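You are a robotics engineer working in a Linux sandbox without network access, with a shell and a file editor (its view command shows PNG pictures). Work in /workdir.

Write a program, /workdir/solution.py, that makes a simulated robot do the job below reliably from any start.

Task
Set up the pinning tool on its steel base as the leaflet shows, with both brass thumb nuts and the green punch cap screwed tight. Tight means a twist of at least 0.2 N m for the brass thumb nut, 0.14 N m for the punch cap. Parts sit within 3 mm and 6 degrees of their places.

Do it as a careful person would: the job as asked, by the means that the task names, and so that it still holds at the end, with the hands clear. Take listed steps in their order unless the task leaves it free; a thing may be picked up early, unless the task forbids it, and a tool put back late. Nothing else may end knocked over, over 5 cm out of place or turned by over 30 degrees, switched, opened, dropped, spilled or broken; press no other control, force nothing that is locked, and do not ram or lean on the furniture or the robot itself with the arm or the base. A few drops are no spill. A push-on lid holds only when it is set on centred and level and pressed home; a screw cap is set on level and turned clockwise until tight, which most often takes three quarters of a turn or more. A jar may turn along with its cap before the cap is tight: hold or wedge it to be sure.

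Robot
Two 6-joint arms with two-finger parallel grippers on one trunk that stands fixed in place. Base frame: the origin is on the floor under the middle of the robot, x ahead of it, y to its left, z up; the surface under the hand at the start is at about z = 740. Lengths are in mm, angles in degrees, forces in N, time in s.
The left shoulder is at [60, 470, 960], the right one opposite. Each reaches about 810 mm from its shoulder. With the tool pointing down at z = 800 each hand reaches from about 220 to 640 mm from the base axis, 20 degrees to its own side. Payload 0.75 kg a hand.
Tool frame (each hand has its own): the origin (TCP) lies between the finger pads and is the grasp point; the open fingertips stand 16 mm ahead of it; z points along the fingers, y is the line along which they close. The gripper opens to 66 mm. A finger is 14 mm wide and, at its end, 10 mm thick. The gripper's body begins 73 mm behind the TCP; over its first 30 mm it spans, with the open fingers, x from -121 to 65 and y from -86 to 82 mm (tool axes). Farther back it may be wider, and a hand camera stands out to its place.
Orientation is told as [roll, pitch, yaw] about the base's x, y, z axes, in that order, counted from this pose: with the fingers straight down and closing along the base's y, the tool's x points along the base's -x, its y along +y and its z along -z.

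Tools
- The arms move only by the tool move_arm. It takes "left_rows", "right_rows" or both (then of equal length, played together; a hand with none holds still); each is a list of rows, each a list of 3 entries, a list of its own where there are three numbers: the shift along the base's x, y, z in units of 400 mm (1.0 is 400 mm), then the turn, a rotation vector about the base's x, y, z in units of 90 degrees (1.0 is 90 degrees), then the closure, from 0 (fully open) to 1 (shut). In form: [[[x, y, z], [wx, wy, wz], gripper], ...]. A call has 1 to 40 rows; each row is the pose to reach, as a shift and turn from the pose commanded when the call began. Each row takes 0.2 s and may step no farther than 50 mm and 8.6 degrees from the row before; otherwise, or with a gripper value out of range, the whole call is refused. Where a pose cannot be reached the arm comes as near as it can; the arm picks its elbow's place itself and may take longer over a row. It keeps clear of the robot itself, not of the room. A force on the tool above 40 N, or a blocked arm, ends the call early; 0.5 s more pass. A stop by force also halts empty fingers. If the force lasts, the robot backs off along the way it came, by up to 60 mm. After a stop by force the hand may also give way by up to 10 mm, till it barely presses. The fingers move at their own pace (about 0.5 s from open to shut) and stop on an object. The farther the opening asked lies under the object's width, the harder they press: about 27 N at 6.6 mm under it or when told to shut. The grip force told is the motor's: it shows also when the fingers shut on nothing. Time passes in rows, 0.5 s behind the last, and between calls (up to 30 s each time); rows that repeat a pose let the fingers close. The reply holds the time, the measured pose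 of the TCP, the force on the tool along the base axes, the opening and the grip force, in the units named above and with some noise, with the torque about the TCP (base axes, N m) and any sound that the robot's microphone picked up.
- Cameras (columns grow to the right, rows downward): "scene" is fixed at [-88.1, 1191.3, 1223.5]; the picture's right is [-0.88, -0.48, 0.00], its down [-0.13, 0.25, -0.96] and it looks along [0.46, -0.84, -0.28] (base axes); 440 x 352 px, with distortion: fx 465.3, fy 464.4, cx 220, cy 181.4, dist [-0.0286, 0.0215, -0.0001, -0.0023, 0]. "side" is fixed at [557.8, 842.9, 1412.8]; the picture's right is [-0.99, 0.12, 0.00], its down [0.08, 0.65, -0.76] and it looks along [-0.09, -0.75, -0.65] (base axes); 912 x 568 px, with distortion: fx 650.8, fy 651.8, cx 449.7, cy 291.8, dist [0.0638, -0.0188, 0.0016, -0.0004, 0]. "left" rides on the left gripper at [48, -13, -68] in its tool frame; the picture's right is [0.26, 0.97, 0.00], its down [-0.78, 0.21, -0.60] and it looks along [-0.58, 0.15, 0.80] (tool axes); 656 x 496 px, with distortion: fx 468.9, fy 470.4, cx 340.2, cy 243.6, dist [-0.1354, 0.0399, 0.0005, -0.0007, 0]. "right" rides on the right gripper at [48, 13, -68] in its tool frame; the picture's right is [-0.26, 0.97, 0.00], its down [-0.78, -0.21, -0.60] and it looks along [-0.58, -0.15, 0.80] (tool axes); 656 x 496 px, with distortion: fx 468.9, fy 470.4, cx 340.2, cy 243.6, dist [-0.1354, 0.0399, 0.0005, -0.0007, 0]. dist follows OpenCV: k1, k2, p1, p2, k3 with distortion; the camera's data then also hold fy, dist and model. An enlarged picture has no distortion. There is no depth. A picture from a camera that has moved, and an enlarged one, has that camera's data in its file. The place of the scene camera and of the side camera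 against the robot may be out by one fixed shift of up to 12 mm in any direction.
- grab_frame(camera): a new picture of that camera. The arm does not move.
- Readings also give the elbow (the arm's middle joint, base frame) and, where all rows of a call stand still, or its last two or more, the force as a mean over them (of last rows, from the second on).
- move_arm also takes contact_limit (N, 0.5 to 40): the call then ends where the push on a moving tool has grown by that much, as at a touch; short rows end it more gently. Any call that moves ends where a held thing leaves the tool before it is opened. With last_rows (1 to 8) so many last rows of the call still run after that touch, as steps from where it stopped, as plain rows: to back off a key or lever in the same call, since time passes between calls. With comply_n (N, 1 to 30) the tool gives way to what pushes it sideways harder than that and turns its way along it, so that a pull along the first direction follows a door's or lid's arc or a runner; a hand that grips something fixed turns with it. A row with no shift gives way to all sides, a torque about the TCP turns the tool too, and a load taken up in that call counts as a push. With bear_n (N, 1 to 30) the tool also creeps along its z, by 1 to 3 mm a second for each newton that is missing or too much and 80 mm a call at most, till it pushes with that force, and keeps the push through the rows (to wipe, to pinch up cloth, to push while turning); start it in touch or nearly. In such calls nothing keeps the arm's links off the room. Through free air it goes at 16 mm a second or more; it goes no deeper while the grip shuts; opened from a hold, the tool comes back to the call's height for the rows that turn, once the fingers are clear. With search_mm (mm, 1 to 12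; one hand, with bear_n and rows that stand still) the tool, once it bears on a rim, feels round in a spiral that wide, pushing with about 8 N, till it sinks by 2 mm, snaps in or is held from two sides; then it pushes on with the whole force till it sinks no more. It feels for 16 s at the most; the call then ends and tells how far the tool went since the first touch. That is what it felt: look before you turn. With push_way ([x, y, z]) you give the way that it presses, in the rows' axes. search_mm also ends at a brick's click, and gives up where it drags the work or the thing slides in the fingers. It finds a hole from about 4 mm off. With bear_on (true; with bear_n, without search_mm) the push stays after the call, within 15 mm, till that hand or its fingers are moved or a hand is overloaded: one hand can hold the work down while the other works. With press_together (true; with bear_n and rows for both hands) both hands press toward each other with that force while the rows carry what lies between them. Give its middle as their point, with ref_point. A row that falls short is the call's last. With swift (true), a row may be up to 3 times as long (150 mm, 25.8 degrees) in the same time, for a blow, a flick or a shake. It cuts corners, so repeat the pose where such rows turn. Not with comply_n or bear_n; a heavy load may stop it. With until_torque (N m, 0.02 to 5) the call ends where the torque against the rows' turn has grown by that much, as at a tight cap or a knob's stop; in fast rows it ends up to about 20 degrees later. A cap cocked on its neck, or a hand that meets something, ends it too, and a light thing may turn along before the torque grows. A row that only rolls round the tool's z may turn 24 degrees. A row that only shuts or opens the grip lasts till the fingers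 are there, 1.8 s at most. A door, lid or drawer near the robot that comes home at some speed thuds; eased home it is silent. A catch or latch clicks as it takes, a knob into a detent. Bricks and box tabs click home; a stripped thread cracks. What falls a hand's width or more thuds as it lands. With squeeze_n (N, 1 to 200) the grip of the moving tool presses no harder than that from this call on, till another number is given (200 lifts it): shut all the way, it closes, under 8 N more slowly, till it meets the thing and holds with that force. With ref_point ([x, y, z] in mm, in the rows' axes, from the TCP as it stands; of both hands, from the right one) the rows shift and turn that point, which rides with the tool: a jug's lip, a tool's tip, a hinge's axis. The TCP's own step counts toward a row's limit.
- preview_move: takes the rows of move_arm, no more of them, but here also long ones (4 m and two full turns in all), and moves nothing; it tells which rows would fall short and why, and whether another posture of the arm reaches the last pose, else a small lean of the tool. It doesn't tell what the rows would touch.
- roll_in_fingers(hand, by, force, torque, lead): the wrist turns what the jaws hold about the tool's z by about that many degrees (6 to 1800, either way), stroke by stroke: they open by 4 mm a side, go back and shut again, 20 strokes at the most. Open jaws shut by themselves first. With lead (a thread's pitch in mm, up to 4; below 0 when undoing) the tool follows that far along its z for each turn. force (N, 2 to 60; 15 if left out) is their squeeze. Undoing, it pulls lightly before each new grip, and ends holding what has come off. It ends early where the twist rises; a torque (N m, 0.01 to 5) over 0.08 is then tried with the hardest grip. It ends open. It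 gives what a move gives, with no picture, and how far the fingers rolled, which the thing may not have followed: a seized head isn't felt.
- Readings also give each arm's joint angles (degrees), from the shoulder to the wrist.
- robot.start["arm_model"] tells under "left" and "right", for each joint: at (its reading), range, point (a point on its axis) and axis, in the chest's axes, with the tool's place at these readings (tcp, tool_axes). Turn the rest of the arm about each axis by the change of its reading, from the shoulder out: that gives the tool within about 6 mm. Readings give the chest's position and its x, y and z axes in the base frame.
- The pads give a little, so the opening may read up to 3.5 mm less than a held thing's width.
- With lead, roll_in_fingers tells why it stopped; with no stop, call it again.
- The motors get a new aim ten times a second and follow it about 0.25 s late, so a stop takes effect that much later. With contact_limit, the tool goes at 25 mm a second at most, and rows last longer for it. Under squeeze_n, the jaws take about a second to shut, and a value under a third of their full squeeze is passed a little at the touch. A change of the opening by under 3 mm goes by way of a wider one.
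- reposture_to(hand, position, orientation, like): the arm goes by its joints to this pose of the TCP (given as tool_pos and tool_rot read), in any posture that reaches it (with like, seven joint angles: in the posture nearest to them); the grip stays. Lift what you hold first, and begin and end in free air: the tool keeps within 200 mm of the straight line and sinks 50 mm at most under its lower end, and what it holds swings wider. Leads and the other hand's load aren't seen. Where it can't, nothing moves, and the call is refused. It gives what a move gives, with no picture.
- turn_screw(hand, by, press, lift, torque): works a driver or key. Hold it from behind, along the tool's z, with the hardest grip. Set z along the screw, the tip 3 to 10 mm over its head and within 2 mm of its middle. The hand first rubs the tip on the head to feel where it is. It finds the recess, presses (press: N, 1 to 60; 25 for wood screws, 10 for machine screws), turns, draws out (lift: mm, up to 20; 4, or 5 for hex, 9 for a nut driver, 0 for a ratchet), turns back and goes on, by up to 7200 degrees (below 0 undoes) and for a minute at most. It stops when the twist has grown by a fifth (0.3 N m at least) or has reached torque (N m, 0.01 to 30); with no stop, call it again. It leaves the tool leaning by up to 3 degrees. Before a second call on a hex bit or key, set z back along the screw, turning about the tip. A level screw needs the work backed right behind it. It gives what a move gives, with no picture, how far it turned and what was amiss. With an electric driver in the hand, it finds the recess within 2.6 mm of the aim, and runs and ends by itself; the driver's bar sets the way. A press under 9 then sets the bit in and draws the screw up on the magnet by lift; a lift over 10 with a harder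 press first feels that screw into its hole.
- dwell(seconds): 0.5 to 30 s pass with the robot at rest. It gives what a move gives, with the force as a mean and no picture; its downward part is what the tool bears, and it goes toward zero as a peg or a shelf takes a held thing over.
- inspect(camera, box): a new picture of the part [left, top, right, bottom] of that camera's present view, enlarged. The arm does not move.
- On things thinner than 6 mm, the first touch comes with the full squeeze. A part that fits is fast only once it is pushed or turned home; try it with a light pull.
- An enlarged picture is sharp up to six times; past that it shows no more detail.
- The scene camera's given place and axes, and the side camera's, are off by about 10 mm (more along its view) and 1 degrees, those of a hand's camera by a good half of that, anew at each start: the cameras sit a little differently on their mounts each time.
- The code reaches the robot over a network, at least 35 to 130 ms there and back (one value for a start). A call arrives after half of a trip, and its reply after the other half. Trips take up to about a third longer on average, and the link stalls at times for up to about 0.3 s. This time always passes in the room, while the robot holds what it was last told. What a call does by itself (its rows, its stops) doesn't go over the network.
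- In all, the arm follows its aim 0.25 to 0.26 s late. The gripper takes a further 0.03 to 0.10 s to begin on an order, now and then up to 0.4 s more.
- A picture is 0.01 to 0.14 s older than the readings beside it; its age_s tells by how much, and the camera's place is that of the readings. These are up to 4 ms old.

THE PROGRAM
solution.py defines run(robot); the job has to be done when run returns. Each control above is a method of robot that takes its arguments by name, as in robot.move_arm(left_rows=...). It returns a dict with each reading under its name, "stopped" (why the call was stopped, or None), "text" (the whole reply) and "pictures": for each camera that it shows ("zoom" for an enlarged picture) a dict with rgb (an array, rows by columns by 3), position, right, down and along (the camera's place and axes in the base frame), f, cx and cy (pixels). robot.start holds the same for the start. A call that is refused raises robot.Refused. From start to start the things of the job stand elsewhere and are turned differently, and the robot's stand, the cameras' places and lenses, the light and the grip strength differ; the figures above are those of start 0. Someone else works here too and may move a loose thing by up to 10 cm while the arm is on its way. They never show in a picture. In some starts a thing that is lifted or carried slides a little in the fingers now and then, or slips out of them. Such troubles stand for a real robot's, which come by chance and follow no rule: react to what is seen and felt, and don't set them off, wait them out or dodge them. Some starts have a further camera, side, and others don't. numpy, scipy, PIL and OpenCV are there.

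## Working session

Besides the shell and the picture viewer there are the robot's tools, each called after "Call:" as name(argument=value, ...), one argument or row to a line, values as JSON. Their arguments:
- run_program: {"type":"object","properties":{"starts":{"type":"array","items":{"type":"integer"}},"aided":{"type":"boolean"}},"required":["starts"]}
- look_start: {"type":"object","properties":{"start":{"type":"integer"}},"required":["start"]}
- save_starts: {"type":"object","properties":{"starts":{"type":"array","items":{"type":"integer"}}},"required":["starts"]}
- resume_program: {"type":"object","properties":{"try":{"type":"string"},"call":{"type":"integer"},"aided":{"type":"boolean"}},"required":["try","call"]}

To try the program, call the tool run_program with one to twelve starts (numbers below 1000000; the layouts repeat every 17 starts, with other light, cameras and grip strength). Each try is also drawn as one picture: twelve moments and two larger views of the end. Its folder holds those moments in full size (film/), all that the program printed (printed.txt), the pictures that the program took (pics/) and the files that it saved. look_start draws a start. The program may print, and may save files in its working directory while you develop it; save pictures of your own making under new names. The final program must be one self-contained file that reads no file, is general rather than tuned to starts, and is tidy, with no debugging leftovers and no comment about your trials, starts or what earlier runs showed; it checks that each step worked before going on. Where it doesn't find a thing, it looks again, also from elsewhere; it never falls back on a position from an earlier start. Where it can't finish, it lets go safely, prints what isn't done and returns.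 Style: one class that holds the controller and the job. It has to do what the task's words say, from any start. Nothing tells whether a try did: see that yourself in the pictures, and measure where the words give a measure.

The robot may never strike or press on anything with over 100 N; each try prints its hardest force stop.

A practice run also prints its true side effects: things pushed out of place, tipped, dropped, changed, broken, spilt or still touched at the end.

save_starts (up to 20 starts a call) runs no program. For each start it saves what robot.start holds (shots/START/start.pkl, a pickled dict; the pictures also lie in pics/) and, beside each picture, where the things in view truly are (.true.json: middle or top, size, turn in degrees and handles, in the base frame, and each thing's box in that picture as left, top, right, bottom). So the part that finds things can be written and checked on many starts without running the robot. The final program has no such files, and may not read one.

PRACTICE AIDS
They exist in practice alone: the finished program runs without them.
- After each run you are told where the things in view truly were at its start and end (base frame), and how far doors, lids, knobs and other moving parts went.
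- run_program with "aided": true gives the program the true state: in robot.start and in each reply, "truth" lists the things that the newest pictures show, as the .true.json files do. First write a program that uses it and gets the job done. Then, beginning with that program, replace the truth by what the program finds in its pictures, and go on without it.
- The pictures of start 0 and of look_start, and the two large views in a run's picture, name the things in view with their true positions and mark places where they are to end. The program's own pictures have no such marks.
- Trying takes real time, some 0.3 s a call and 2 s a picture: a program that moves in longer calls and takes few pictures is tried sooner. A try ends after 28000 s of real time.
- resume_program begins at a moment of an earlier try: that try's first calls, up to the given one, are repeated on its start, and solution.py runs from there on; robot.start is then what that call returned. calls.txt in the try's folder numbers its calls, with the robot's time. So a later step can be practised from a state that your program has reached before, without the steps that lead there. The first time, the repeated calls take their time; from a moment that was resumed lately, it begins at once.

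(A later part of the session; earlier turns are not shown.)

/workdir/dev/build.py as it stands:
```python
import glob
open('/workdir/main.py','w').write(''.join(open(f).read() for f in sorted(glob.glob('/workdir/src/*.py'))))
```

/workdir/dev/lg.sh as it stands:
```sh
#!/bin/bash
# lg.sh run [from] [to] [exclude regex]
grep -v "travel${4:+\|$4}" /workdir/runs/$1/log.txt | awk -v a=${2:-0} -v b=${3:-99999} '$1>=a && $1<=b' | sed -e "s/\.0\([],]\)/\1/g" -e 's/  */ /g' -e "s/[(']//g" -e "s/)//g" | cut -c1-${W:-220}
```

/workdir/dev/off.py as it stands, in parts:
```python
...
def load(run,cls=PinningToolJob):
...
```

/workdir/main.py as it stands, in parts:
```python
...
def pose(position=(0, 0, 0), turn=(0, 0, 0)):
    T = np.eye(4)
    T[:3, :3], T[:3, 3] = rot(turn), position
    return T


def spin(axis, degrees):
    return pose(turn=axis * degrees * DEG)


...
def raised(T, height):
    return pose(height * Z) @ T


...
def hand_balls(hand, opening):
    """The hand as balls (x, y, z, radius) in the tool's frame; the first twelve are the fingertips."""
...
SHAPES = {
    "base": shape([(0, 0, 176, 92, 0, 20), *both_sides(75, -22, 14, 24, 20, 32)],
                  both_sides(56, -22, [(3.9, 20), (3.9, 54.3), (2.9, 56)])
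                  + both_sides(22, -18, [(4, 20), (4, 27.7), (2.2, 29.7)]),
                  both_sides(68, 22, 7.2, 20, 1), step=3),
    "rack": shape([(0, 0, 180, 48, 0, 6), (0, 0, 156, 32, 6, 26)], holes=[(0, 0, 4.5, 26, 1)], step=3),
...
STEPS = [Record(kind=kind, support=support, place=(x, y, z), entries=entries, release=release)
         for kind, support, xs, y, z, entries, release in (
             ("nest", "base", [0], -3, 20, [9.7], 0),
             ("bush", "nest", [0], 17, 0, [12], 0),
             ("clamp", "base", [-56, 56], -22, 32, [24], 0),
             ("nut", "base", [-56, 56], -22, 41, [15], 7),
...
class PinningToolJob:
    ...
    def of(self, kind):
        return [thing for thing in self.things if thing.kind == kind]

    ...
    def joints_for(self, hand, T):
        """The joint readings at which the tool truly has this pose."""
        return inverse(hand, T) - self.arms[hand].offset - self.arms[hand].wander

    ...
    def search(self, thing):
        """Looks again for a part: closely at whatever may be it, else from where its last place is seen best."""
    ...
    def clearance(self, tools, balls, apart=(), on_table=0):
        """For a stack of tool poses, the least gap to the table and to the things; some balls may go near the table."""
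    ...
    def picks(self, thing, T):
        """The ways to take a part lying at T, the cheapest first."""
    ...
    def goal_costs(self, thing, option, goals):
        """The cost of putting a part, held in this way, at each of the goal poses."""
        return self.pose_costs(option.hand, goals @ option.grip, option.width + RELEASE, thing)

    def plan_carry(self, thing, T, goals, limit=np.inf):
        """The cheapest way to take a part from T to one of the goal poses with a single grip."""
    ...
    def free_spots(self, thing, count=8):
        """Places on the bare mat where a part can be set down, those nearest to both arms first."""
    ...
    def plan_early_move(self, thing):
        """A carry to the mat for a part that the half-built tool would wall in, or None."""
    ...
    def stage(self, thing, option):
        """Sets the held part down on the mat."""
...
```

```bash
cd /workdir; ls runs/020_start1 runs/020_start1/film; cat dev/looks.py dev/off.py dev/tr.py dev/jt.py dev/x1.py dev/u8.py dev/layouts.py
```

```text
runs/020_start1:
calls.txt
ck_105.pkl
ck_175.pkl
ck_243.pkl
ck_311.pkl
ck_384.pkl
ck_456.pkl
ck_457.pkl
ck_69.pkl
ck_93.pkl
film
film.png
log.pkl
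log.txt
pics
printed.txt
solution.py
views.pkl

runs/020_start1/film:
00_0s.png
01_25s.png
02_57s.png
03_130s.png
04_191s.png
05_239s.png
06_301s.png
07_380s.png
08_475s.png
09_662s.png
10_823s.png
11_974s.png
# load all "look" pictures of a run with the state after the look
from off import *
import os
def looks(run):
    L=readlog(f'/workdir/runs/{run}'); out=[]
    fs=sorted((f for f in glob.glob(f'/workdir/runs/{run}/pics/*.png') if '/000_' not in f),key=lambda f:int(os.path.basename(f).split('_')[0]))
    grabs=[d for d in L if d['name']=='grab_frame']
    fs=fs[-len(grabs):] if grabs else []
    for d,f in zip(grabs,fs):
        if 'state' in d: out.append((d['n'],f,d))
    return out
def restore(entry):
    n,f,d=entry
    job=PinningToolJob.__new__(PinningToolJob); job.arms,job.things,job.table,job.covariance=pickle.loads(d['state']); job.covariance=job.covariance.astype(float); job.planned=[]; job.views=[]
    for t in job.things: t.form=SHAPES[t.kind]
    rgb=cv2.imread(f)[...,::-1].copy()
    v=Record(**d['view'],rgb=rgb,field=edge_field(rgb),colours=colour_masks(rgb)); v.file=f; v.size=np.array([656,496])
    return job,v
def crop(job,v,thing,size=200,scale=2,C=None,form=None):
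    C=job.expect(v,thing)[0] if C is None else C; form=form or thing.form
    im=draw(job,v,[(form,C,job.cover(v,[thing]),(255,0,255))],scale,.7)
    c=project(v,apply(C,form.middle[None]))[0]*scale; h=size*scale//2
    im=cv2.copyMakeBorder(im,h,h,h,h,cv2.BORDER_CONSTANT); x,y=np.clip(c,0,[656*scale,496*scale]).astype(int)
    return im[y:y+2*h,x:x+2*h]
def sheet(ims,cols,out):
    ims=list(ims); ims+=[0*ims[0]]*(-len(ims)%cols)
    cv2.imwrite(out,np.vstack([np.hstack(ims[i:i+cols]) for i in range(0,len(ims),cols)]))
import sys,glob,pickle,json,time; sys.path[:0]=['/workdir','/workdir/dev']
from main import *
import main
from vis0 import grid
np.set_printoptions(precision=2,suppress=True,linewidth=200)
NAME={'tool base':'base','nest block':'nest','anvil bush':'bush','strap clamp':'clamp','brass thumb nut':'nut','guide pillar':'pillar','die spring':'spring','top bar':'bar','punch':'punch','punch cap':'cap','leaflet':'leaflet'}
def readlog(run):
    L=[]; f=open(run+'/log.pkl','rb')
    while True:
        try: L+=pickle.load(f)
        except EOFError: return L
def load(run,cls=PinningToolJob):
    L=readlog(run); fs=sorted(f for f in glob.glob(run+'/pics/*.png') if '/000_' not in f)
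    job=cls(Record(start={**L[0],'pictures':L[0]['pics']})); V=[]; k=0; truth={}
    for d in L:
        for t in d.get('truth',[]):
            if t['name'] in NAME: truth[(NAME[t['name']],tuple(t['centre']))]=t
        if d is L[0]: continue
        for h in HANDS:
            if h+'_width' in d: job.arms[h].width=d[h+'_width']
        for c,p in d['pics'].items():
            rgb=cv2.imread(fs[k])[...,::-1].copy(); v=job.make_view(c,dict(p,rgb=rgb)); v.rgb=rgb; v.file=fs[k]; V.append(v); k+=1
    return job,V,[(k[0],t) for k,t in truth.items()]
def true_pose(kind,t):
    c=t['centre']
    if kind=='punch': return pose([c[0],c[1],740])@spin(Z,t['yaw']-90)@RESTS['punch'][0]
    return pose([c[0],c[1],t['foot_top_z'][0]])@spin(Z,t['yaw'])
def draw(job,v,items=None,scale=1,gamma=.8):
    im=cv2.resize((255*(v.rgb[...,::-1]/255.)**gamma).astype(np.uint8),None,fx=scale,fy=scale,interpolation=cv2.INTER_CUBIC if scale>1 else cv2.INTER_AREA); cam=job.camera(v)[0]
    if items is None: items=[(t.form,(inv(job.arms[v.hand].mount) if t.holder else inv(cam))@t.pose,job.cover(v,[t]),(255,0,255)) for t in job.known() if t.holder in(None,v.hand)]
    for form,C,cov,col in items:
        for u in trace(v,form,C,cov).pixels: cv2.circle(im,tuple(np.round(((u+.5)*scale-.5)*8).astype(int).tolist()),5,col,-1,cv2.LINE_AA,3)
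    return im
# tr.py run kind from to : truth changes
from off import *
L=readlog('/workdir/runs/'+sys.argv[1]); last={}
for d in L:
    if int(sys.argv[3])<=d['n']<=int(sys.argv[4]):
        v=[(t['centre'],t['yaw'],t['tilt']) for t in d.get('truth',[]) if NAME.get(t['name'])==sys.argv[2]]
        c=d.get('ctl'); 
        if v!=last: print(d['n'],str(v).replace('.0',''),(d[c['hand']+'_tool_pos'],d[c['hand']+'_width'],d[c['hand']+'_gripper_force'],d[c['hand']+'_ft_force']) if c else '')
        last=v
from off import *
L=readlog('/workdir/runs/'+sys.argv[1])
for d in L:
    c=d.get('ctl')
    if c and int(sys.argv[2])<=d['n']<=int(sys.argv[3]):
        h=c['hand']; e=forward(h,c['q'])[:3,3]-forward(h,c['aim'])[:3,3]
        print(d['n'],h[0],len(d['kw'][h+'_rows']),'q',np.degrees(c['q']).round(1),'q-aim',np.degrees(c['q']-c['aim']).round(2),'cmd-q',np.degrees(c['command']-c['q']).round(2),'b',np.degrees(c['bias']).round(1),'e',e.round(1),'z',d[h+'_tool_pos'][2],'F',d[h+'_ft_force'],'w',d[h+'_width'])
# x1.py run:n[,n..] ... -> overlay sheet of looks
import sys; sys.path.insert(0,'/workdir/dev')
from looks import *
ims=[]
for a in sys.argv[2:]:
    run,ns=a.split(':'); E={e[0]:e for e in looks(run)}
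    for n in ns.split(','):
        n=max(k for k in E if k<=int(n)); job,v=restore(E[n]); im=draw(job,v,None,1); cv2.putText(im,f'{run} {n}',(4,16),0,.5,(0,255,255),1); ims.append(im)
sheet(ims,int(sys.argv[1]),'/tmp/m.png')
from off import *
import json
def layout(s):
    T={}
    for f in glob.glob(f'shots/{s}/pics/*.true.json'):
        for t in json.load(open(f))['things']:
            if t['name'] in NAME: T[(NAME[t['name']],tuple(t['centre']))]=t
    return [(k[0],t) for k,t in T.items()]
def mkjob(s):
    job=PinningToolJob(Record(start=pickle.load(open(f'shots/{s}/start.pkl','rb')))); L=layout(s)
    c=np.mean([t['centre'] for k,t in L if k=='pillar'],0); job.set_down(job.of('rack')[0],pose([c[0],c[1],740])@spin(Z,-90),spread(1,1,1,1))
    lf=[t for k,t in L if k=='leaflet']; lc,ly=(lf[0]['centre'],lf[0]['yaw']) if lf else (c+[165,-205,0],-90)
    job.of('leaflet')[0].pose=pose([lc[0],lc[1],740])@spin(Z,ly)@pose([0,-96,0])@spin(X,54)
    for k,t in L:
        if k not in('pillar','leaflet'): job.missing([k])[0].pose=true_pose(k,t)
    job.mat_seen=lambda v,p:((p[:,0]>c[0]-245)&(p[:,1]>c[1]-570),None)
    return job
if __name__=='__main__':
  for s in map(int,sys.argv[1:]):
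    job=mkjob(s); t0=time.time(); print(s,end=': ')
    d=lambda p:f"{p.hand[0]}{np.degrees(np.arccos(-(t.pose@p.grip)[2,2])):.0f}:{p.total:.0f}{'' if p.stage is None else '>'+str(p.stage[:2,3].astype(int))}" if p.total<1e9 else 'X'
    for t in job.things[3:]:
        p=job.plan_early_move(t)
        if p: print('EARLY',t.name,d(p),end='; '); t.pose=p.stage
    for st in STEPS:
        kind=st.kind; goal=job.of(st.support)[0].pose@pose(st.place); goals=raised(goal,st.drop)@SYMMETRIES[kind]
        th=[t for t in job.of(kind) if not t.placed]; P=[job.plan_carry(t,t.pose,goals) for t in th]; t=th[np.argmin([p.total for p in P])]
        p=job.plan(t,goals); print(kind,d(p),end='')
        if p.total<1e9 and p.stage is not None: t.pose=p.stage; p=job.plan(t,goals); print(' '+d(p),end='')
        print(end='; '); t.pose=goal; t.placed=True
    print(round(time.time()-t0))
import json,glob,pickle,numpy as np
names=['tool base','nest block','anvil bush','strap clamp','brass thumb nut','guide pillar','die spring','top bar','punch','punch cap']
for s in range(17):
    seen={}
    cams=[]
    for c in ['side','scene','left','right']:
        try: t=json.load(open(f'shots/{s}/pics/000_{c}.true.json'))
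        except Exception as e: continue
        cams.append(c)
        for o in t['things']:
            if o['name'] in names: seen[(o['name'],tuple(o['centre']))]=o
    d=pickle.load(open(f'shots/{s}/start.pkl','rb'))
    print('---',s,cams,d['left_tool_pos'],d['right_tool_pos'],d['chest position'], d['pictures']['scene']['position'], d['pictures']['scene']['rgb'].shape,d['pictures']['left']['rgb'].shape,d['pictures']['left']['f'],d['pictures']['left']['dist'])
    print('; '.join(f"{n.split()[-1]} {int(c[0])},{int(c[1])}"+(f" y{int(o['yaw'])}" if n in('tool base','nest block','top bar','strap clamp','punch') else '') for nn in names for (n,c),o in seen.items() if n==nn))
```

View /workdir/start0/pics/000_side.png

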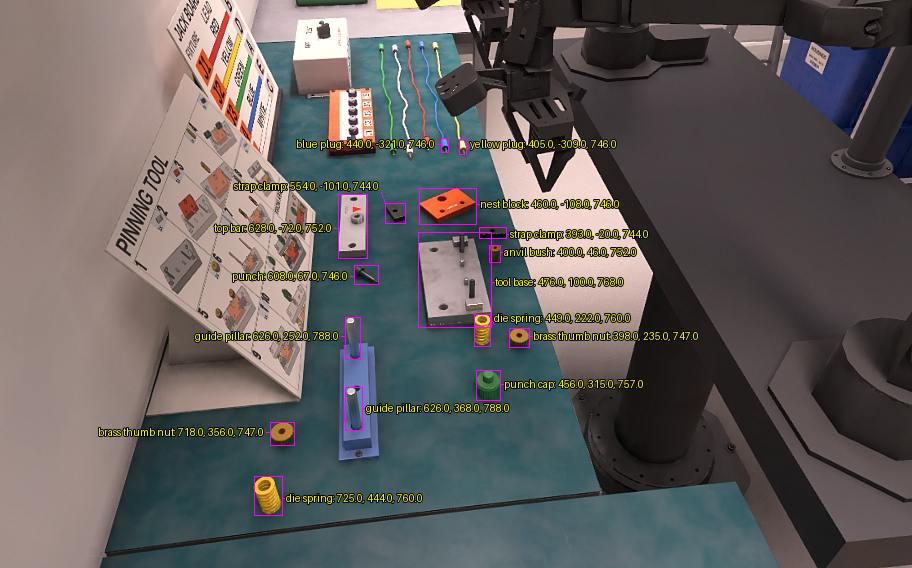

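```bash
cd /workdir; ls runs/020_start0/*.pkl; W=260 dev/lg.sh 020_start0 0 45 | head -40; W=200 dev/lg.sh 020_start0 540 600 "align\|lower\|steer" | head -30
```

```text
runs/020_start0/ck_108.pkl
runs/020_start0/ck_135.pkl
runs/020_start0/ck_163.pkl
runs/020_start0/ck_280.pkl
runs/020_start0/ck_35.pkl
runs/020_start0/ck_412.pkl
runs/020_start0/ck_439.pkl
runs/020_start0/ck_462.pkl
runs/020_start0/ck_495.pkl
runs/020_start0/ck_526.pkl
runs/020_start0/ck_555.pkl
runs/020_start0/ck_556.pkl
runs/020_start0/ck_557.pkl
runs/020_start0/ck_83.pkl
runs/020_start0/log.pkl
runs/020_start0/views.pkl
18 mount 0.92
35 mount 0.95
35 find bar [621.77 -73.6 ] 0.84 0.96 6
35 find rack [621.12 307.31] 0.81 0.95 5
35 find spring [721.73 440.83] 0.96 1.00 2
35 find spring [445.26 219.88] 0.94 1.00 6
35 find clamp [387.28 -22.02] 0.85 0.96 6
35 find clamp [ 548.17 -103.37] 0.85 0.95 6
35 find bush [395.15 43.74] 0.84 0.83 6
35 find nut [713.71 352.44] 0.77 0.97 2
35 find nut [394.21 232.51] 0.77 0.71 6
35 find cap [452.34 313. ] 0.69 0.93 5
35 find punch [589.54 80.81] 0.57 0.92 6
35 survey [] [array[ 0.83, 0.22, -0.41, -3.22, 1.17, -3.35], array[-0.16, 0.28, -0.47, -0.7 , 2.61, -1.12]]
35 TRUTH [base, [476, 100, 768], -90, 0, [740, 796], nest, [460, -108, 746], -151, 0, [740, 752], bush, [400, 46, 752], 151, 0, [740, 764], clamp, [554, -101, 744], 108, 0, [740, 749], pillar, [626, 368, 788], -90, 0, [746, 831], spring, [725, 444, 760], 57, 0
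35 CHECKPOINT survey t 61.60 cpu 33.43 MB 293
35 plan nest right 16.70 True [42.38 50.92 67.93 0.69 58.82 14.83]
37 look {bar: 0.73, nest: 0.9, clamp 2: 0.86, punch: 0.6}
39 steer 1 1.61
40 look {bar: 0.65, nest: 0.9, clamp 2: 0.84}
42 steer 1 0.65
43 gripped nest 57.20 58
540 look {bar: 0.7}
545 look {bar: 0.68, spring 2: 0.71}
546 seat [489.62 99.68 800.12] part [ 0.03 0.46 34.09 -0.35 0.09 0.16]
552 seated bar [ 1.11 22.69 59.76]
555 look {bar: 0.82, punch: 0.34}
555 placed bar True 0.77 0.08 0.91
555 TRUTH [base, [471, 104, 768], -92, 0, [740, 796], bar, [494, 102, 812], -93, 0, [800, 824]]
555 CHECKPOINT bar0 t 1120.70 cpu 143.35 MB 324
555 TROUBLE the punch is out of reach
555 TRUTH [base, [471, 104, 768], -92, 0, [740, 796], nest, [468, 104, 766], -92, 0, [760, 772], bush, [485, 103, 772], 88, 0, [760, 784], clamp, [448, 48, 776], 88, 0, [772, 781], pillar, [496, 171, 
555 CHECKPOINT recover t 1120.70 cpu 143.62 MB 324
556 TROUBLE the punch is out of reach
556 TRUTH [base, [471, 104, 768], -92, 0, [740, 796], nest, [468, 104, 766], -92, 0, [760, 772], bush, [485, 103, 772], 88, 0, [760, 784], clamp, [448, 48, 776], 88, 0, [772, 781], pillar, [496, 171, 
556 CHECKPOINT recover t 1124.60 cpu 144.05 MB 324
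556 TROUBLE the punch is out of reach
556 TRUTH [base, [471, 104, 768], -92, 0, [740, 796], nest, [468, 104, 766], -92, 0, [760, 772], bush, [485, 103, 772], 88, 0, [760, 784], clamp, [448, 48, 776], 88, 0, [772, 781], pillar, [496, 171, 
556 CHECKPOINT recover t 1124.60 cpu 144.47 MB 324
556 TROUBLE the punch is out of reach
556 TRUTH [base, [471, 104, 768], -92, 0, [740, 796], nest, [468, 104, 766], -92, 0, [760, 772], bush, [485, 103, 772], 88, 0, [760, 784], clamp, [448, 48, 776], 88, 0, [772, 781], pillar, [496, 171, 
556 CHECKPOINT recover t 1124.60 cpu 144.87 MB 324
556 TROUBLE the punch is out of reach
556 TRUTH [base, [471, 104, 768], -92, 0, [740, 796], nest, [468, 104, 766], -92, 0, [760, 772], bush, [485, 103, 772], 88, 0, [760, 784], clamp, [448, 48, 776], 88, 0, [772, 781], pillar, [496, 171, 
556 CHECKPOINT recover t 1124.60 cpu 145.12 MB 324
556 TROUBLE the punch is out of reach
556 TRUTH [base, [471, 104, 768], -92, 0, [740, 796], nest, [468, 104, 766], -92, 0, [760, 772], bush, [485, 103, 772], 88, 0, [760, 784], clamp, [448, 48, 776], 88, 0, [772, 781], pillar, [496, 171, 
556 CHECKPOINT recover t 1124.60 cpu 145.55 MB 324
557 CHECKPOINT end t 1132.40 cpu 145.59 MB 324
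```

```bash
cd /workdir; python3 dev/layouts.py | grep -v '^---'
```

```text
base 476,100 y-90; block 460,-108 y-151; bush 400,46; clamp 554,-101 y108; clamp 393,-20 y-4; nut 718,356; nut 398,235; pillar 626,368; pillar 626,252; spring 725,444; spring 449,222; bar 628,-72 y-92; punch 608,67 y46; cap 456,315
base 455,145 y-62; block 423,-67 y103; bush 615,342; clamp 317,182 y86; clamp 450,-186 y-51; nut 386,368; nut 496,-24; pillar 576,418; pillar 576,302; spring 590,233; spring 479,421; bar 568,-119 y-90; punch 466,296 y-58; cap 320,386
base 426,0 y-90; block 355,-211 y99; bush 342,-13; clamp 371,-322 y94; clamp 486,-341 y81; nut 596,48; nut 397,264; pillar 576,268; pillar 576,152; spring 350,269; spring 506,200; bar 495,-200 y94; punch 329,88 y-71; cap 522,-44
base 412,84 y176; block 313,-189 y111; bush 438,431; clamp 282,-7 y-93; clamp 434,-81 y-135; nut 282,267; nut 339,208; pillar 476,368; pillar 476,252; spring 411,279; spring 276,128; bar 467,-193 y16; punch 319,357 y-1; cap 631,400
base 361,10 y170; block 333,-172 y-60; bush 346,326; clamp 611,-182 y-71; clamp 508,-118 y-12; nut 508,178; nut 293,196; pillar 526,368; pillar 526,252; spring 562,258; spring 411,427; bar 515,60 y-74; punch 397,175 y29; cap 713,358
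base 427,35 y-101; block 565,26 y-144; bush 483,354; clamp 473,-107 y-38; clamp 330,145 y95; nut 331,299; nut 433,236; pillar 576,418; pillar 576,302; spring 509,239; spring 443,496; bar 621,-167 y-158; punch 376,212 y160; cap 388,354
base 383,181 y-92; block 415,9 y71; bush 266,223; clamp 526,-175 y-92; clamp 338,36 y92; nut 428,463; nut 399,342; pillar 526,418; pillar 526,302; spring 344,333; spring 536,486; bar 515,-5 y102; punch 314,412 y145; cap 460,347
base 511,83 y-92; block 518,-252 y-45; bush 420,181; clamp 396,-73 y-39; clamp 421,-201 y-77; nut 635,-37; nut 493,218; pillar 626,318; pillar 626,202; spring 540,289; spring 548,217; bar 551,-148 y174; punch 768,359 y-121; cap 610,27
base 386,78 y-18; block 339,-87 y57; bush 379,206; clamp 526,61 y-180; clamp 380,-189 y-124; nut 307,195; nut 438,226; pillar 526,368; pillar 526,252; spring 410,345; spring 463,336; bar 496,-184 y-108; punch 337,337 y-82; cap 378,268
base 450,126 y-86; block 398,-57 y90; bush 347,191; clamp 384,-242 y8; clamp 362,40 y-88; nut 561,127; nut 422,339; pillar 576,368; pillar 576,252; spring 461,295; spring 417,279; bar 550,-72 y-179; punch 533,428 y-92; cap 325,-28
base 367,96 y-100; block 437,-180 y-75; bush 515,262; clamp 357,-240 y-116; clamp 391,-85 y-1; nut 541,106; nut 488,203; pillar 576,318; pillar 576,202; spring 520,393; spring 466,131; bar 532,-42 y84; punch 454,273 y90; cap 343,347
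base 385,136 y-78; block 413,-121 y-125; bush 359,293; clamp 357,-13 y48; clamp 440,-2 y-150; nut 591,398; nut 659,-141; pillar 526,368; pillar 526,252; spring 293,310; spring 432,416; bar 568,-237 y6; punch 277,161 y-27; cap 428,350
base 376,272 y169; block 302,80 y79; bush 399,513; clamp 405,-173 y146; clamp 558,-137 y10; nut 405,103; nut 413,-93; pillar 526,418; pillar 526,302; spring 446,446; spring 412,45; bar 504,-3 y82; punch 424,392 y95; cap 372,172
base 406,29 y-94; block 342,-271 y147; bush 548,-20; clamp 381,-123 y-112; clamp 622,-238 y-7; nut 303,34; nut 368,188; pillar 526,268; pillar 526,152; spring 462,174; spring 554,37; bar 504,-184 y101; punch 374,259 y-170; cap 454,260
base 433,-40 y-100; block 584,-3 y-8; bush 493,101; clamp 335,-191 y-93; clamp 408,-228 y109; nut 542,71; nut 596,-86; pillar 576,268; pillar 576,152; spring 430,287; spring 358,97; bar 583,-295 y103; punch 378,183 y97; cap 477,182
base 327,57 y88; block 343,-188 y-148; bush 619,322; clamp 500,-2 y157; clamp 489,-99 y-152; nut 446,64; nut 390,198; pillar 526,268; pillar 526,152; spring 370,308; spring 586,238; bar 549,-292 y-2; punch 555,68 y96; cap 444,220
base 379,28 y-83; block 329,-197 y84; bush 526,444; clamp 476,161 y-110; clamp 397,-127 y-119; nut 441,397; nut 491,47; pillar 526,368; pillar 526,252; spring 389,175; spring 547,116; bar 280,37 y95; punch 557,179 y-16; cap 324,320
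```

```bash
cd /workdir; python3 dev/build.py; cat > dev/ck.py <<'E'
from off import *
import os
def ck(run,n,cls=PinningToolJob):
    s=cls.__new__(cls); vars(s).update(pickle.load(open(f'/workdir/runs/{run}/ck_{n}.pkl','rb'))); vars(s).setdefault('guesses',[])
    s.views=pickle.load(open(f'/workdir/runs/{run}/views.pkl','rb'))
    for t in s.things:
        t.form=SHAPES[t.kind]
        if isinstance(t.placed,Record): t.placed=[x for x in STEPS if x.kind==t.kind and x.place[0]==t.placed.place[0]][0]
    return s
def desc(job,t,p):
    if not p or not np.isfinite(getattr(p,'total',0)): return 'X'
    return f"{p.hand[0]}{np.degrees(np.arccos(-(t.pose@p.grip)[2,2])):.0f}:{p.cost:.0f}/{getattr(p,'total',0):.0f}{'' if getattr(p,'stage',None) is None else '>'+str(p.stage[:2,3].astype(int))}"
E
cd dev; python3 - <<'E'
from ck import *
for n in (35,555):
    job=ck('020_start0',n); t=job.of('punch')[0]; print(n,t.pose[:3,3],t.pose[:3,2],job.of('leaflet')[0].pose[:3,3], job.of('base')[0].pose[:3,3])
    P=job.picks(t,t.pose); print([desc(job,t,p) for p in P[:8]])
    print('spots',[s[:2,3] for s in job.free_spots(t)])
    if n==35: print(desc(job,t,job.plan_early_move(t)))
E
```

```text
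35 [587.98  77.75 742.28] [ 0.66 -0.74  0.15] [696.   88.  740.3] [472.23  96.6  740.46]
['l40:6/0', 'l36:6/0', 'l44:7/0', 'l32:9/0', 'l36:10/0', 'l32:11/0', 'l48:12/0']
spots [array([520., -40.]), array([580.,  60.]), array([ 400., -200.]), array([ 460., -200.]), array([580., 120.]), array([ 520., -180.]), array([ 400., -260.]), array([ 460., -260.])]
X
555 [587.74  77.53 741.9 ] [ 0.66 -0.73  0.15] [696.    88.   739.97] [467.69  99.91 740.11]
[]
spots [array([420., -40.]), array([480., -40.]), array([560.,   0.]), array([ 380., -160.]), array([540., -60.]), array([560.,  60.]), array([ 440., -180.]), array([ 380., -220.])]
```

```bash
cd /workdir/dev; python3 - <<'E'
from ck import *
job=ck('020_start0',35); t=job.of('punch')[0]
frames={"base": job.of("base")[0].pose}
for step in STEPS:
    frames[step.kind] = frames[step.support] @ pose(step.place)
    if step.kind == 'punch': break
    job.planned.append(Record(form=SHAPES[step.kind], pose=frames[step.kind], holder=None))
P=job.picks(t,t.pose); print([desc(job,t,p) for p in P[:8]])
for p in P[:3]:
    T=t.pose@p.grip; print(np.degrees(job.joints_for(p.hand,T)), job.clearance(np.array([T,T@pose(-50*Z)]),hand_balls(p.hand,p.opening),[t],12))
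E
```

```text
[]
```

```bash
cd /workdir/dev; python3 - <<'E'
from ck import *
job=ck('020_start0',35); t=job.of('punch')[0]
now=job.picks(t,t.pose)
frames={"base": job.of("base")[0].pose}
for step in STEPS:
    frames[step.kind] = frames[step.support] @ pose(step.place)
    if step.kind == 'punch': break
    job.planned.append(Record(form=SHAPES[step.kind], pose=frames[step.kind], holder=None))
goals=raised(frames[step.kind], step.release) @ SYMMETRIES[step.kind]
spots=job.free_spots(t); print([s[:2,3] for s in spots])
rest=RESTS['punch'][0]
for s in spots:
    row=[]
    for yaw in range(0,360,30):
        T=s@spin(Z,yaw)@rest
        a=min(o.cost+job.goal_costs(t,o,T@SYMMETRIES['punch']).min() for o in now)
        b=job.plan_carry(t,T,goals).total
        row.append(f'{a:.0f}/{b:.0f}')
    print(s[:2,3],row)
E
```

```text
[array([520., -40.]), array([580.,  60.]), array([ 400., -200.]), array([ 460., -200.]), array([580., 120.]), array([ 520., -180.]), array([ 400., -260.]), array([ 460., -260.])]
[520. -40.] ['inf/inf', 'inf/inf', 'inf/inf', 'inf/inf', 'inf/inf', 'inf/inf', 'inf/9', 'inf/8', 'inf/10', 'inf/8', 'inf/inf', 'inf/inf']
[580.  60.] ['inf/inf', 'inf/inf', 'inf/inf', 'inf/inf', 'inf/inf', 'inf/inf', 'inf/inf', 'inf/inf', 'inf/inf', 'inf/inf', 'inf/inf', 'inf/inf']
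[ 400. -200.] ['inf/5', 'inf/6', 'inf/5', 'inf/7', 'inf/6', 'inf/8', 'inf/11', 'inf/10', 'inf/10', 'inf/9', 'inf/7', 'inf/6']
[ 460. -200.] ['inf/9', 'inf/10', 'inf/10', 'inf/8', 'inf/7', 'inf/9', 'inf/10', 'inf/9', 'inf/10', 'inf/8', 'inf/7', 'inf/6']
[580. 120.] ['inf/inf', 'inf/inf', 'inf/inf', 'inf/11', 'inf/21', 'inf/32', 'inf/17', 'inf/inf', 'inf/inf', 'inf/inf', '12/inf', '25/inf']
[ 520. -180.] ['inf/15', 'inf/15', 'inf/15', 'inf/12', 'inf/6', 'inf/7', 'inf/8', 'inf/9', 'inf/9', 'inf/7', 'inf/6', 'inf/12']
[ 400. -260.] ['inf/5', 'inf/5', 'inf/5', 'inf/6', 'inf/6', 'inf/8', 'inf/11', 'inf/11', 'inf/11', 'inf/9', 'inf/7', 'inf/6']
[ 460. -260.] ['inf/6', 'inf/8', 'inf/5', 'inf/6', 'inf/6', 'inf/8', 'inf/10', 'inf/10', 'inf/11', 'inf/8', 'inf/6', 'inf/6']
```

```bash
cd /workdir; W=200 dev/lg.sh 020_start1 93 106 "align\|lower\|TRUTH"; cd dev; python3 tr.py 020_start1 bush 93 106; python3 jt.py 020_start1 100 105 | cut -c1-250; grep -n "TEXT" ../runs/020_start*/log.txt | grep -v "torque\|twist" | cut -c1-250 | head -30
```

```text
93 look {base: 0.87, nest: 0.97}
93 placed nest True 0.07 -0.74 0.35
93 CHECKPOINT nest0 t 218.20 cpu 78.59 MB 398
93 plan bush left 7.63 False [-11.52 57.17 52.24 -3.35 69.58 -28.52]
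95 look {rack: 0.57, bush: 0.77}
97 steer 1 1.74
98 doubt bush 0.73 0.82 [ 0.4 0.22 0.17 -0.06 0.08 -0.03]
98 look {rack: 0.52, pillar 1: 0.55, bush: 0.82}
102 steer 3 1.06
103 gripped bush 14.30 16
105 TEXT [stopped in row 7 left hand: the held thing left the tool; the commanded pose is now the measured one]
105 stopped stopped in row 7 left hand: the held thing left the tool; the commanded pose is now the measured one
105 TROUBLE the left arm was stopped: stopped in row 7 left hand: the held thing left the tool; the commanded pose is now the measured one
105 CHECKPOINT recover t 239.00 cpu 80.71 MB 398
93 [([615, 342, 752], -175, 0)] 
103 [([616, 342, 752], -175, 1)] ([619.0, 346.5, 771.8], 14.3, 33.1, [-2.1, 0.0, 0.8])
104 [([615, 342, 773], -175, 1)] ([618.1, 346.9, 792.6], 14.3, 32.5, [1.2, -0.8, -1.7])
105 [([614, 327, 752], 176, 62)] ([622.3, 346.0, 887.6], 0.0, 26.1, [0.4, -0.6, 2.0])
106 [([613, 322, 748], 170, 90)] ([622.3, 346.0, 887.2], 0.0, 26.0, [1.4, 0.4, 0.7])
100 l 1 q [-11.3  57.6  52.3  -3.2  69.5 -28.4] q-aim [-0.05 -0.09  0.57  0.25 -0.32 -0.17] cmd-q [ 0.28 -0.7  -0.28 -0.06  0.22 -0.12] b [-0.  -0.1  0.2  0.  -0.2  0. ] e [-1.5  0.7 -2. ] z 769.1 F [1.0, -0.4, 0.4] w 30.3
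101 l 4 q [-11.4  57.7  51.9  -3.3  70.  -28.5] q-aim [-0.03  0.21 -0.23 -0.09  0.5  -0.16] cmd-q [-0.29 -2.28 -0.55  0.03 -0.28  0.04] b [-0.  -0.1  0.1 -0.  -0.1  0.1] e [-1.3 -0.4 -1. ] z 770.0 F [-0.9, 1.1, -1.1] w 30.3
102 l 2 q [-11.4  57.6  51.6  -3.2  70.  -28.6] q-aim [-0.07 -0.09  0.01  0.07  0.01 -0.04] cmd-q [ 0.32 -0.74 -0.72 -0.03 -0.29  0.07] b [-0.  -0.1  0.1 -0.  -0.2  0.1] e [ 0.1 -0.5  0.9] z 771.9 F [-4.3, 0.6, -0.3] w 30.3
103 l 5 q [-11.4  57.7  51.4  -3.2  69.8 -28.7] q-aim [-0.07  0.01 -0.17  0.08 -0.14 -0.14] cmd-q [ 0.33 -0.84 -0.54 -0.04 -0.13  0.17] b [-0.  -0.1  0.1 -0.  -0.2  0.1] e [ 1.2 -0.7  0.8] z 771.8 F [-2.1, 0.0, 0.8] w 14.3
104 l 6 q [-11.4  56.   50.7  -3.3  72.7 -28.6] q-aim [ 0.06  0.4  -0.16 -0.03  0.16 -0.06] cmd-q [ 0.27 -2.5  -0.56 -0.07 -0.36  0.49] b [-0.  -0.1  0.1 -0.  -0.2  0.1] e [-0.8  0.7 -3.2] z 792.6 F [1.2, -0.8, -1.7] w 14.3
105 l 25 q [-11.3  51.   42.   -3.4  85.4 -28.2] q-aim [0. 0. 0. 0. 0. 0.] cmd-q [-25.05 -11.56  32.45   0.62 -20.91  -6.99] b [-0.  -0.2  0.2 -0.  -0.3  0.1] e [0. 0. 0.] z 887.6 F [0.4, -0.6, 2.0] w 0.0
../runs/020_start1/log.txt:90:105 TEXT ['stopped in row 7 (left hand): the held thing left the tool; the commanded pose is now the measured one']
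../runs/020_start7/log.txt:145:200 TEXT ['stopped in row 10 (left hand): the held thing left the tool; the commanded pose is now the measured one']
```

```bash
cd /workdir; for r in 0 3 4 6; do echo "== $r"; grep -h "TRUTH" runs/020_start$r/log.txt | grep clamp | tail -1 | grep -o "'\(clamp\|base\|nut\)', \[[^]]*\], [-0-9.]*" | tr '\n' ';'; echo; grep -c stroke runs/020_start$r/log.txt; grep tightened runs/020_start$r/log.txt; done; cd dev; python3 jt.py 020_start4 246 262 | cut -c1-250 | sed 's/  */ /g'
```

```text
== 0
'base', [471.0, 104.0, 768.0], -92.0;'clamp', [448.0, 48.0, 776.0], 88.0;'clamp', [451.0, 161.0, 776.0], -92.0;'nut', [448.0, 48.0, 788.0], 146.0;'nut', [451.0, 160.0, 788.0], -14.0;
32
279 tightened nut 2 [0, (0.2971910522581612)]
411 tightened nut 1 [0, (0.3323658909030501)]
== 3
'base', [410.0, 89.0, 768.0], 177.0;'clamp', [467.0, 108.0, 776.0], -3.0;'clamp', [355.0, 113.0, 776.0], 177.0;'nut', [355.0, 113.0, 788.0], -69.0;'nut', [467.0, 108.0, 788.0], 173.0;
41
328 tightened nut 1 [0, (0.3027227604014428)]
440 tightened nut 2 [0, (0.2939000398594745)]
766 tightened cap [0, (0.20602606886386837)]
== 4
'base', [360.0, 14.0, 768.0], 170.0;'clamp', [309.0, 45.0, 776.0], -10.0;'clamp', [419.0, 27.0, 776.0], -2.0;'nut', [308.0, 46.0, 788.0], 30.0;'nut', [419.0, 27.0, 788.0], 37.0;
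41
297 tightened nut 2 [0, (0.3083406087930048)]
425 tightened nut 1 [0, (0.3008388435210725)]
662 tightened cap [0, (0.21708588427608055)]
== 6
'base', [381.0, 183.0, 768.0], -93.0;'clamp', [357.0, 129.0, 776.0], -93.0;'clamp', [362.0, 240.0, 776.0], 88.0;'nut', [362.0, 240.0, 788.0], 19.0;'nut', [356.0, 128.0, 788.0], 43.0;
41
252 tightened nut 1 [0, (0.2849559312863149)]
362 tightened nut 2 [0, (0.3374664543042071)]
589 tightened cap [0, (0.22839983580929618)]
246 l 25 q [-51.4 57.3 46. 1.5 77.5 -82.6] q-aim [ 0.21 0.01 -0.25 -0.18 0.72 0.34] cmd-q [ 0.13 -1.96 -0.27 0.03 -0.3 -0.54] b [-0. -0.1 -0.1 0.1 0.1 0.1] e [0.3 2. 1.2] z 803.3 F [1.3, 0.1, -0.5] w 37.1
247 l 4 q [-51.5 57.1 46.4 1.5 77. -82.9] q-aim [ 0.18 -0.19 0.14 -0.12 0.23 -0. ] cmd-q [ 0.15 -1.77 -0.66 -0.03 0.2 -0.19] b [-0.1 -0.1 -0.1 0.1 -0.1 0. ] e [0.5 1.6 1.2] z 803.3 F [0.4, -1.3, -0.6] w 25.9
248 l 25 q [-51.6 56.9 46.8 1.5 76.5 67. ] q-aim [-0.18 -0.16 0.41 0.02 -0.45 -0.09] cmd-q [ 0.34 -1.61 -1.07 -0.05 0.66 0.39] b [-0.1 -0.1 -0.1 0.1 -0.1 0. ] e [-1.3 -1.2 -0.4] z 802.8 F [0.5, -3.1, -0.1] w 25.9
249 l 2 q [-51.6 57. 46.5 1.6 76.7 67.1] q-aim [-0.17 -0.07 0.06 0.06 -0.3 0.02] cmd-q [ 0.33 -1.7 -0.73 -0.09 0.51 0.28] b [-0.1 -0.1 -0.1 0.1 -0.1 0. ] e [-0.6 -1.7 0.4] z 803.6 F [1.3, -0.5, -0.1] w 36.9
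250 l 25 q [-51.5 57. 46.3 1.5 77.5 -82.8] q-aim [ 0.16 -0.03 -0.23 -0.04 0.76 0.06] cmd-q [ 0.17 -1.67 -0.5 -0.05 -0.26 -0.36] b [-0.1 -0.1 -0.1 0.1 -0.1 0. ] e [0.2 2.1 1.5] z 805.1 F [-0.6, 0.2, -0.1] w 36.9
251 l 1 q [-51.8 57. 46.2 1.7 77. -83.2] q-aim [-0.28 -0.56 0.57 0.13 -0.51 -0.39] cmd-q [-0.16 -0.2 -1.4 -0.18 0.25 0.03] b [-0.2 -0.1 0. 0.1 -0.3 -0. ] e [-1.4 -2. 2.8] z 805.6 F [-1.7, 3.4, 1.3] w 36.9
252 l 1 q [-51.6 57.2 45.8 1.5 77.1 -82. ] q-aim [ 0.03 -0.06 -0.31 -0.2 0.1 0.35] cmd-q [ 0.18 -0.54 -0.7 0.02 0.15 0.05] b [-0.1 0.1 -0.2 0.1 -0.2 0.1] e [ 0.5 -1.2 2.1] z 805.0 F [-1.1, 0.6, 1.5] w 36.9
253 l 1 q [-51.6 57.3 46.2 1.5 77.3 -82. ] q-aim [-0.04 -0.02 0.12 0. 0.29 -0.01] cmd-q [ 0.24 -0.56 -0.13 0.02 -0.14 0.06] b [-0.1 0.1 -0.1 0.2 -0.2 -0. ] e [-1.2 1. -0.4] z 802.4 F [0.5, -0.1, 1.2] w 36.9
254 l 4 q [-51.5 57.3 46.3 1.4 77.1 -81.9] q-aim [-0. -0.02 0.3 -0.11 0.03 0.05] cmd-q [ 0.2 -0.56 -0.31 0.14 0.12 0. ] b [-0.1 0.1 -0.1 0.2 -0.3 -0. ] e [-1.2 0.9 -1.3] z 801.5 F [1.2, -1.6, 6.8] w 25.7
255 l 25 q [-51.5 57.5 46.1 1.6 77.3 67.8] q-aim [ 0.02 0.15 -0.2 0.28 0.2 -0.24] cmd-q [ 0.19 -0.71 -0.1 -0.15 -0.07 0.54] b [-0.1 0.1 -0.1 0.2 -0.3 -0. ] e [ 0.8 0.8 -0.4] z 801.1 F [-1.4, 1.4, 0.6] w 25.7
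256 l 2 q [-51.5 57.4 46.7 1.6 77.3 68.3] q-aim [0.04 0.11 0.4 0.26 0.24 0.27] cmd-q [ 0.16 -0.67 -0.71 -0.12 -0.12 0.03] b [-0.1 0.1 -0.1 0.2 -0.3 -0. ] e [-0.9 3.2 -3.1] z 798.4 F [-2.5, 3.5, 0.8] w 36.7
258 l 25 q [-51.5 57.7 46.8 1.6 76.8 -81.4] q-aim [-0.03 0.27 -0.01 -0.01 -0.5 0.22] cmd-q [ 0.15 -0.92 -0.8 -0.07 0.42 -0.52] b [-0.1 0.1 -0.1 0.2 -0.3 -0. ] e [ 0.3 -1. -2.7] z 795.4 F [1.2, -2.0, 0.4] w 36.7
259 l 4 q [-51.5 57.4 46.6 1.5 77.2 -82.7] q-aim [-0.02 0.4 -0.2 -0.06 0.39 0.25] cmd-q [ 0.17 -2.35 -0.74 -0.01 0.03 -0.61] b [-0.1 0. -0.1 0.2 -0.1 -0.1] e [-1.3 0.9 -3. ] z 799.7 F [0.6, -1.4, -0.4] w 36.7
260 l 1 q [-51.5 56.5 48.3 1.5 75.4 -83.1] q-aim [-0.03 -0.03 0.63 -0.02 -0.62 -0.4 ] cmd-q [ 0.26 -2.04 -0.61 0.01 0.29 -0.21] b [-0.1 -0.1 -0. 0.2 -0.3 -0.1] e [-0.8 0.4 -2.9] z 799.8 F [2.6, -4.4, -0.9] w 36.7
261 l 1 q [-51.5 56.1 48.9 1.5 75.1 -83.1] q-aim [-0.02 -0.11 0.63 0. -0.24 0.01] cmd-q [ 0.26 -1.95 -0.8 0.01 0.53 -0.22] b [-0. -0.1 -0.2 0.2 -0.1 -0. ] e [-1.4 1.3 -2. ] z 800.6 F [2.9, -4.7, -0.7] w 36.7
262 l 4 q [-51.5 56. 49. 1.6 74.9 -83.1] q-aim [-0.03 -0.21 0.72 0.08 -0.45 -0.02] cmd-q [ 0.27 -1.85 -0.89 -0.06 0.74 -0.19] b [-0. -0.1 -0.4 0.2 -0. -0. ] e [-0.9 1. -1.5] z 801.1 F [3.2, -4.6, -0.2] w 26.0
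```

```bash
cd /workdir; cat > dev/stat.py <<'E'
import sys,glob,re,collections,numpy as np
P=collections.defaultdict(list); S=collections.defaultdict(list)
for f in sorted(sum((glob.glob(f'/workdir/runs/{a}_start*/log.txt') for a in sys.argv[1:]),[])):
    last=''
    for l in open(f):
        w=l.split()
        if len(w)<2: continue
        if w[1]=='look': last=l
        if w[1]=='placed':
            name=' '.join(w[2:-4]); m=re.search(rf"'{name}': \(?([\d.]+)",last)
            P[w[2]].append((float(m.group(1)) if m else 0,*map(float,w[-3:])))
for k,v in P.items():
    v=np.array(v); print(k,len(v),'score',np.sort(v[:,0])[:4],'aside',np.sort(v[:,1])[-3:],'above',v[:,2].min(),v[:,2].max(),'deg',np.sort(v[:,3])[-3:])
E
python3 dev/stat.py 020; for r in 0 1 2 3 4 5 6 7; do echo "== $r"; W=150 dev/lg.sh 020_start$r | grep "TROUBLE\|search\|early\|plan " | awk '{printf "%s %s %s %s %s %s %s; ", $1,$2,$3,$4,$5,$6,$7}' | cut -c1-1000; echo; done
```

```text
nest 8 score [0.87 0.9  0.9  0.9 ] aside [0.57 0.64 0.65] above -0.74 -0.27 deg [0.35 0.49 0.71]
bush 7 score [0.86 0.87 0.87 0.89] aside [0.3  0.3  0.47] above 0.05 0.25 deg [0.57 0.58 0.63]
clamp 13 score [0.85 0.86 0.87 0.91] aside [0.81 0.84 0.88] above -0.88 -0.07 deg [1.42 1.64 1.78]
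nut 24 score [0.6  0.65 0.73 0.74] aside [0.4  0.42 0.75] above -0.9 7.74 deg [0.69 0.76 0.91]
pillar 10 score [0.67 0.76 0.76 0.79] aside [0.42 0.49 0.53] above -0.9 0.43 deg [0.31 0.33 0.34]
spring 10 score [0.72 0.74 0.74 0.75] aside [1.07 1.09 1.17] above -0.34 0.22 deg [1.24 1.34 1.46]
bar 5 score [0.76 0.76 0.8  0.8 ] aside [0.68 0.77 1.17] above -1.06 0.08 deg [0.77 0.91 0.99]
punch 3 score [0.73 0.85 0.85] aside [0.17 0.18 0.33] above 0.07 0.33 deg [0.53 0.69 1.23]
cap 6 score [0.66 0.66 0.67 0.73] aside [0.79 0.98 1.95] above -0.87 4.82 deg [1.89 1.99 2.26]
== 0
35 plan nest right 16.70 True [42.38; 53 plan nest left 16.46 False [-62.76; 83 plan bush left 5.20 False [-55.13; 108 plan clamp 1 left 2.25 False; 135 plan clamp 2 right 9.84 False; 163 plan nut 2 left 0.39 False; 280 plan nut 1 left 5.92 False; 412 plan pillar 2 left 0.19 False; 439 plan pillar 1 left 0.89 False; 462 plan spring 2 left 1.44 False; 495 plan spring 1 left 4.28 False; 526 plan bar right 19.01 False [; 555 TROUBLE the punch is out of; 556 TROUBLE the punch is out of; 556 TROUBLE the punch is out of; 556 TROUBLE the punch is out of; 556 TROUBLE the punch is out of; 556 TROUBLE the punch is out of; 

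== 1
69 plan nest left 13.48 False [; 93 plan bush left 7.63 False [-11.52; 105 TROUBLE the left arm was stopped:; 171 search bush 30 False  ; 175 search bar 2 [ 570.98 -123.13; 175 TROUBLE the bush is not found; 243 search bush 32 False  ; 243 TROUBLE the bush is not found; 311 search bush 32 False  ; 311 TROUBLE the bush is not found; 384 search bush 34 False  ; 384 TROUBLE the bush is not found; 456 search bush 34 False  ; 456 TROUBLE the bush is not found; 

== 2
74 search punch 2 [346.34 95.86 742.25]; 74 early cap right 3.03 [ 420.; 90 plan nest right 6.71 False [; 116 plan bush left 5.01 False [-62.3; 140 plan clamp 1 right 4.29 False; 167 plan clamp 2 right 1.75 False; 187 plan nut 1 left 0.34 False; 304 plan nut 2 left 6.71 False; 442 plan pillar 2 left 0.06 False; 464 plan pillar 1 left 2.79 False; 494 search cap 2 [ 418.6 -139.41; 494 plan spring 2 left 1.32 False; 522 plan spring 1 left 4.49 False; 554 plan bar right 2.68 False [; 576 plan punch right 8.46 False [; 588 TROUBLE the punch is not seen; 591 TROUBLE the punch is not seen; 595 TROUBLE the punch is not seen; 599 TROUBLE the punch is not seen; 603 TROUBLE the punch is not seen; 607 TROUBLE the punch is not seen; 611 TROUBLE the punch is not seen; 615 TROUBLE the punch is not seen; 619 TROUBLE the punch is not seen; 623 TROUBLE the punch is not seen; 627 TROUBLE the punch is not seen; 631 TROUBLE the punch is not seen; 

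== 3
69 plan nest right 5.26 True [; 88 plan nest left 5.14 False [-69.27; 115 plan bush left 4.96 False [; 141 plan clamp 2 left 1.35 False; 170 plan clamp 1 right 8.85 False; 206 plan nut 1 left 0.34 False; 329 plan nut 2 left 0.35 False; 441 plan pillar 1 left 0.24 False; 476 plan pillar 2 left 0.06 False; 498 plan spring 1 left 1.36 False; 529 plan spring 2 left 1.24 False; 561 plan bar right 12.09 False [31.66; 564 TROUBLE the right hand has met; 565 plan bar right 12.09 False [31.66; 567 TROUBLE the right hand has met; 568 plan bar right 12.09 False [31.66; 572 TROUBLE the right hand has met; 573 plan bar right 12.41 False [31.61; 583 TROUBLE the right hand has met; 584 plan bar right 11.15 False [31.62; 586 TROUBLE the right hand has met; 587 plan bar right 11.15 False [31.62; 620 plan punch left 7.70 False [-37.64; 648 plan cap left 1.78 False [; 

== 4
74 search punch 2 [387.38 191.6 741.75]; 74 plan nest right 5.73 False [; 101 plan bush left 4.86 False [-26.69; 126 plan clamp 1 right 4.90 False; 149 plan clamp 2 right 6.09 False; 178 plan nut 2 left 0.55 False; 298 plan nut 1 left 0.37 False; 426 plan pillar 1 left 0.87 False; 455 plan pillar 2 left 0.06 False; 474 plan spring 2 left 1.92 False; 503 plan spring 1 left 2.00 False; 529 plan bar left 8.81 False [-40.17; 560 plan punch left 7.78 False [-45.26; 584 plan cap left 7.08 False [; 

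== 5
35 plan nest right 14.17 False [; 60 plan bush left 4.85 False [-15.64; 82 plan clamp 2 left 1.68 False; 107 plan clamp 1 right 1.66 False; 119 TROUBLE the clamp 1 is not; 123 TROUBLE the clamp 1 is not; 127 TROUBLE the clamp 1 is not; 131 TROUBLE the clamp 1 is not; 135 TROUBLE the clamp 1 is not; 139 TROUBLE the clamp 1 is not; 143 TROUBLE the clamp 1 is not; 147 TROUBLE the clamp 1 is not; 151 TROUBLE the clamp 1 is not; 155 TROUBLE the clamp 1 is not; 159 TROUBLE the clamp 1 is not; 163 TROUBLE the clamp 1 is not; 

== 6
35 plan nest left 6.64 False [; 58 plan bush left 4.85 False [-49.61; 79 plan clamp 2 left 1.55 False; 107 plan clamp 1 right 6.31 False; 136 plan nut 1 left 0.36 False; 253 plan nut 2 left 0.35 False; 363 plan pillar 1 left 0.04 False; 386 plan pillar 2 left 0.04 False; 407 plan spring 2 left 1.21 False; 435 plan spring 1 left 1.22 False; 461 plan bar left 6.32 False [; 490 plan punch left 6.36 False [; 518 plan cap left 0.88 False [-17.16; 

== 7
117 search punch 19 [789.95 346.34 740.78]; 117 early cap left 13.45 [400. 60.]; 141 plan nest right 15.69 True [21.95; 162 plan nest left 13.29 False [-49.37; 190 plan bush left 4.91 False [-38.02; 200 TROUBLE the left arm was stopped:; 207 search bush 2 [428.87 180.28 738.29]; 207 plan bush left 4.91 False [-37.75; 229 plan clamp 1 left 3.81 False; 256 plan clamp 2 right 8.13 False; 285 plan nut 1 left 0.74 False; 405 plan nut 2 right 10.46 False; 549 plan pillar 2 left 0.50 False; 562 TROUBLE the pillar 2 is not; 566 TROUBLE the pillar 2 is not; 570 TROUBLE the pillar 2 is not; 574 TROUBLE the pillar 2 is not; 578 TROUBLE the pillar 2 is not; 582 TROUBLE the pillar 2 is not; 586 TROUBLE the pillar 2 is not; 590 TROUBLE the pillar 2 is not; 594 TROUBLE the pillar 2 is not; 598 TROUBLE the pillar 2 is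 not; 602 TROUBLE the pillar 2 is not; 606 TROUBLE the pillar 2 is not; 
```

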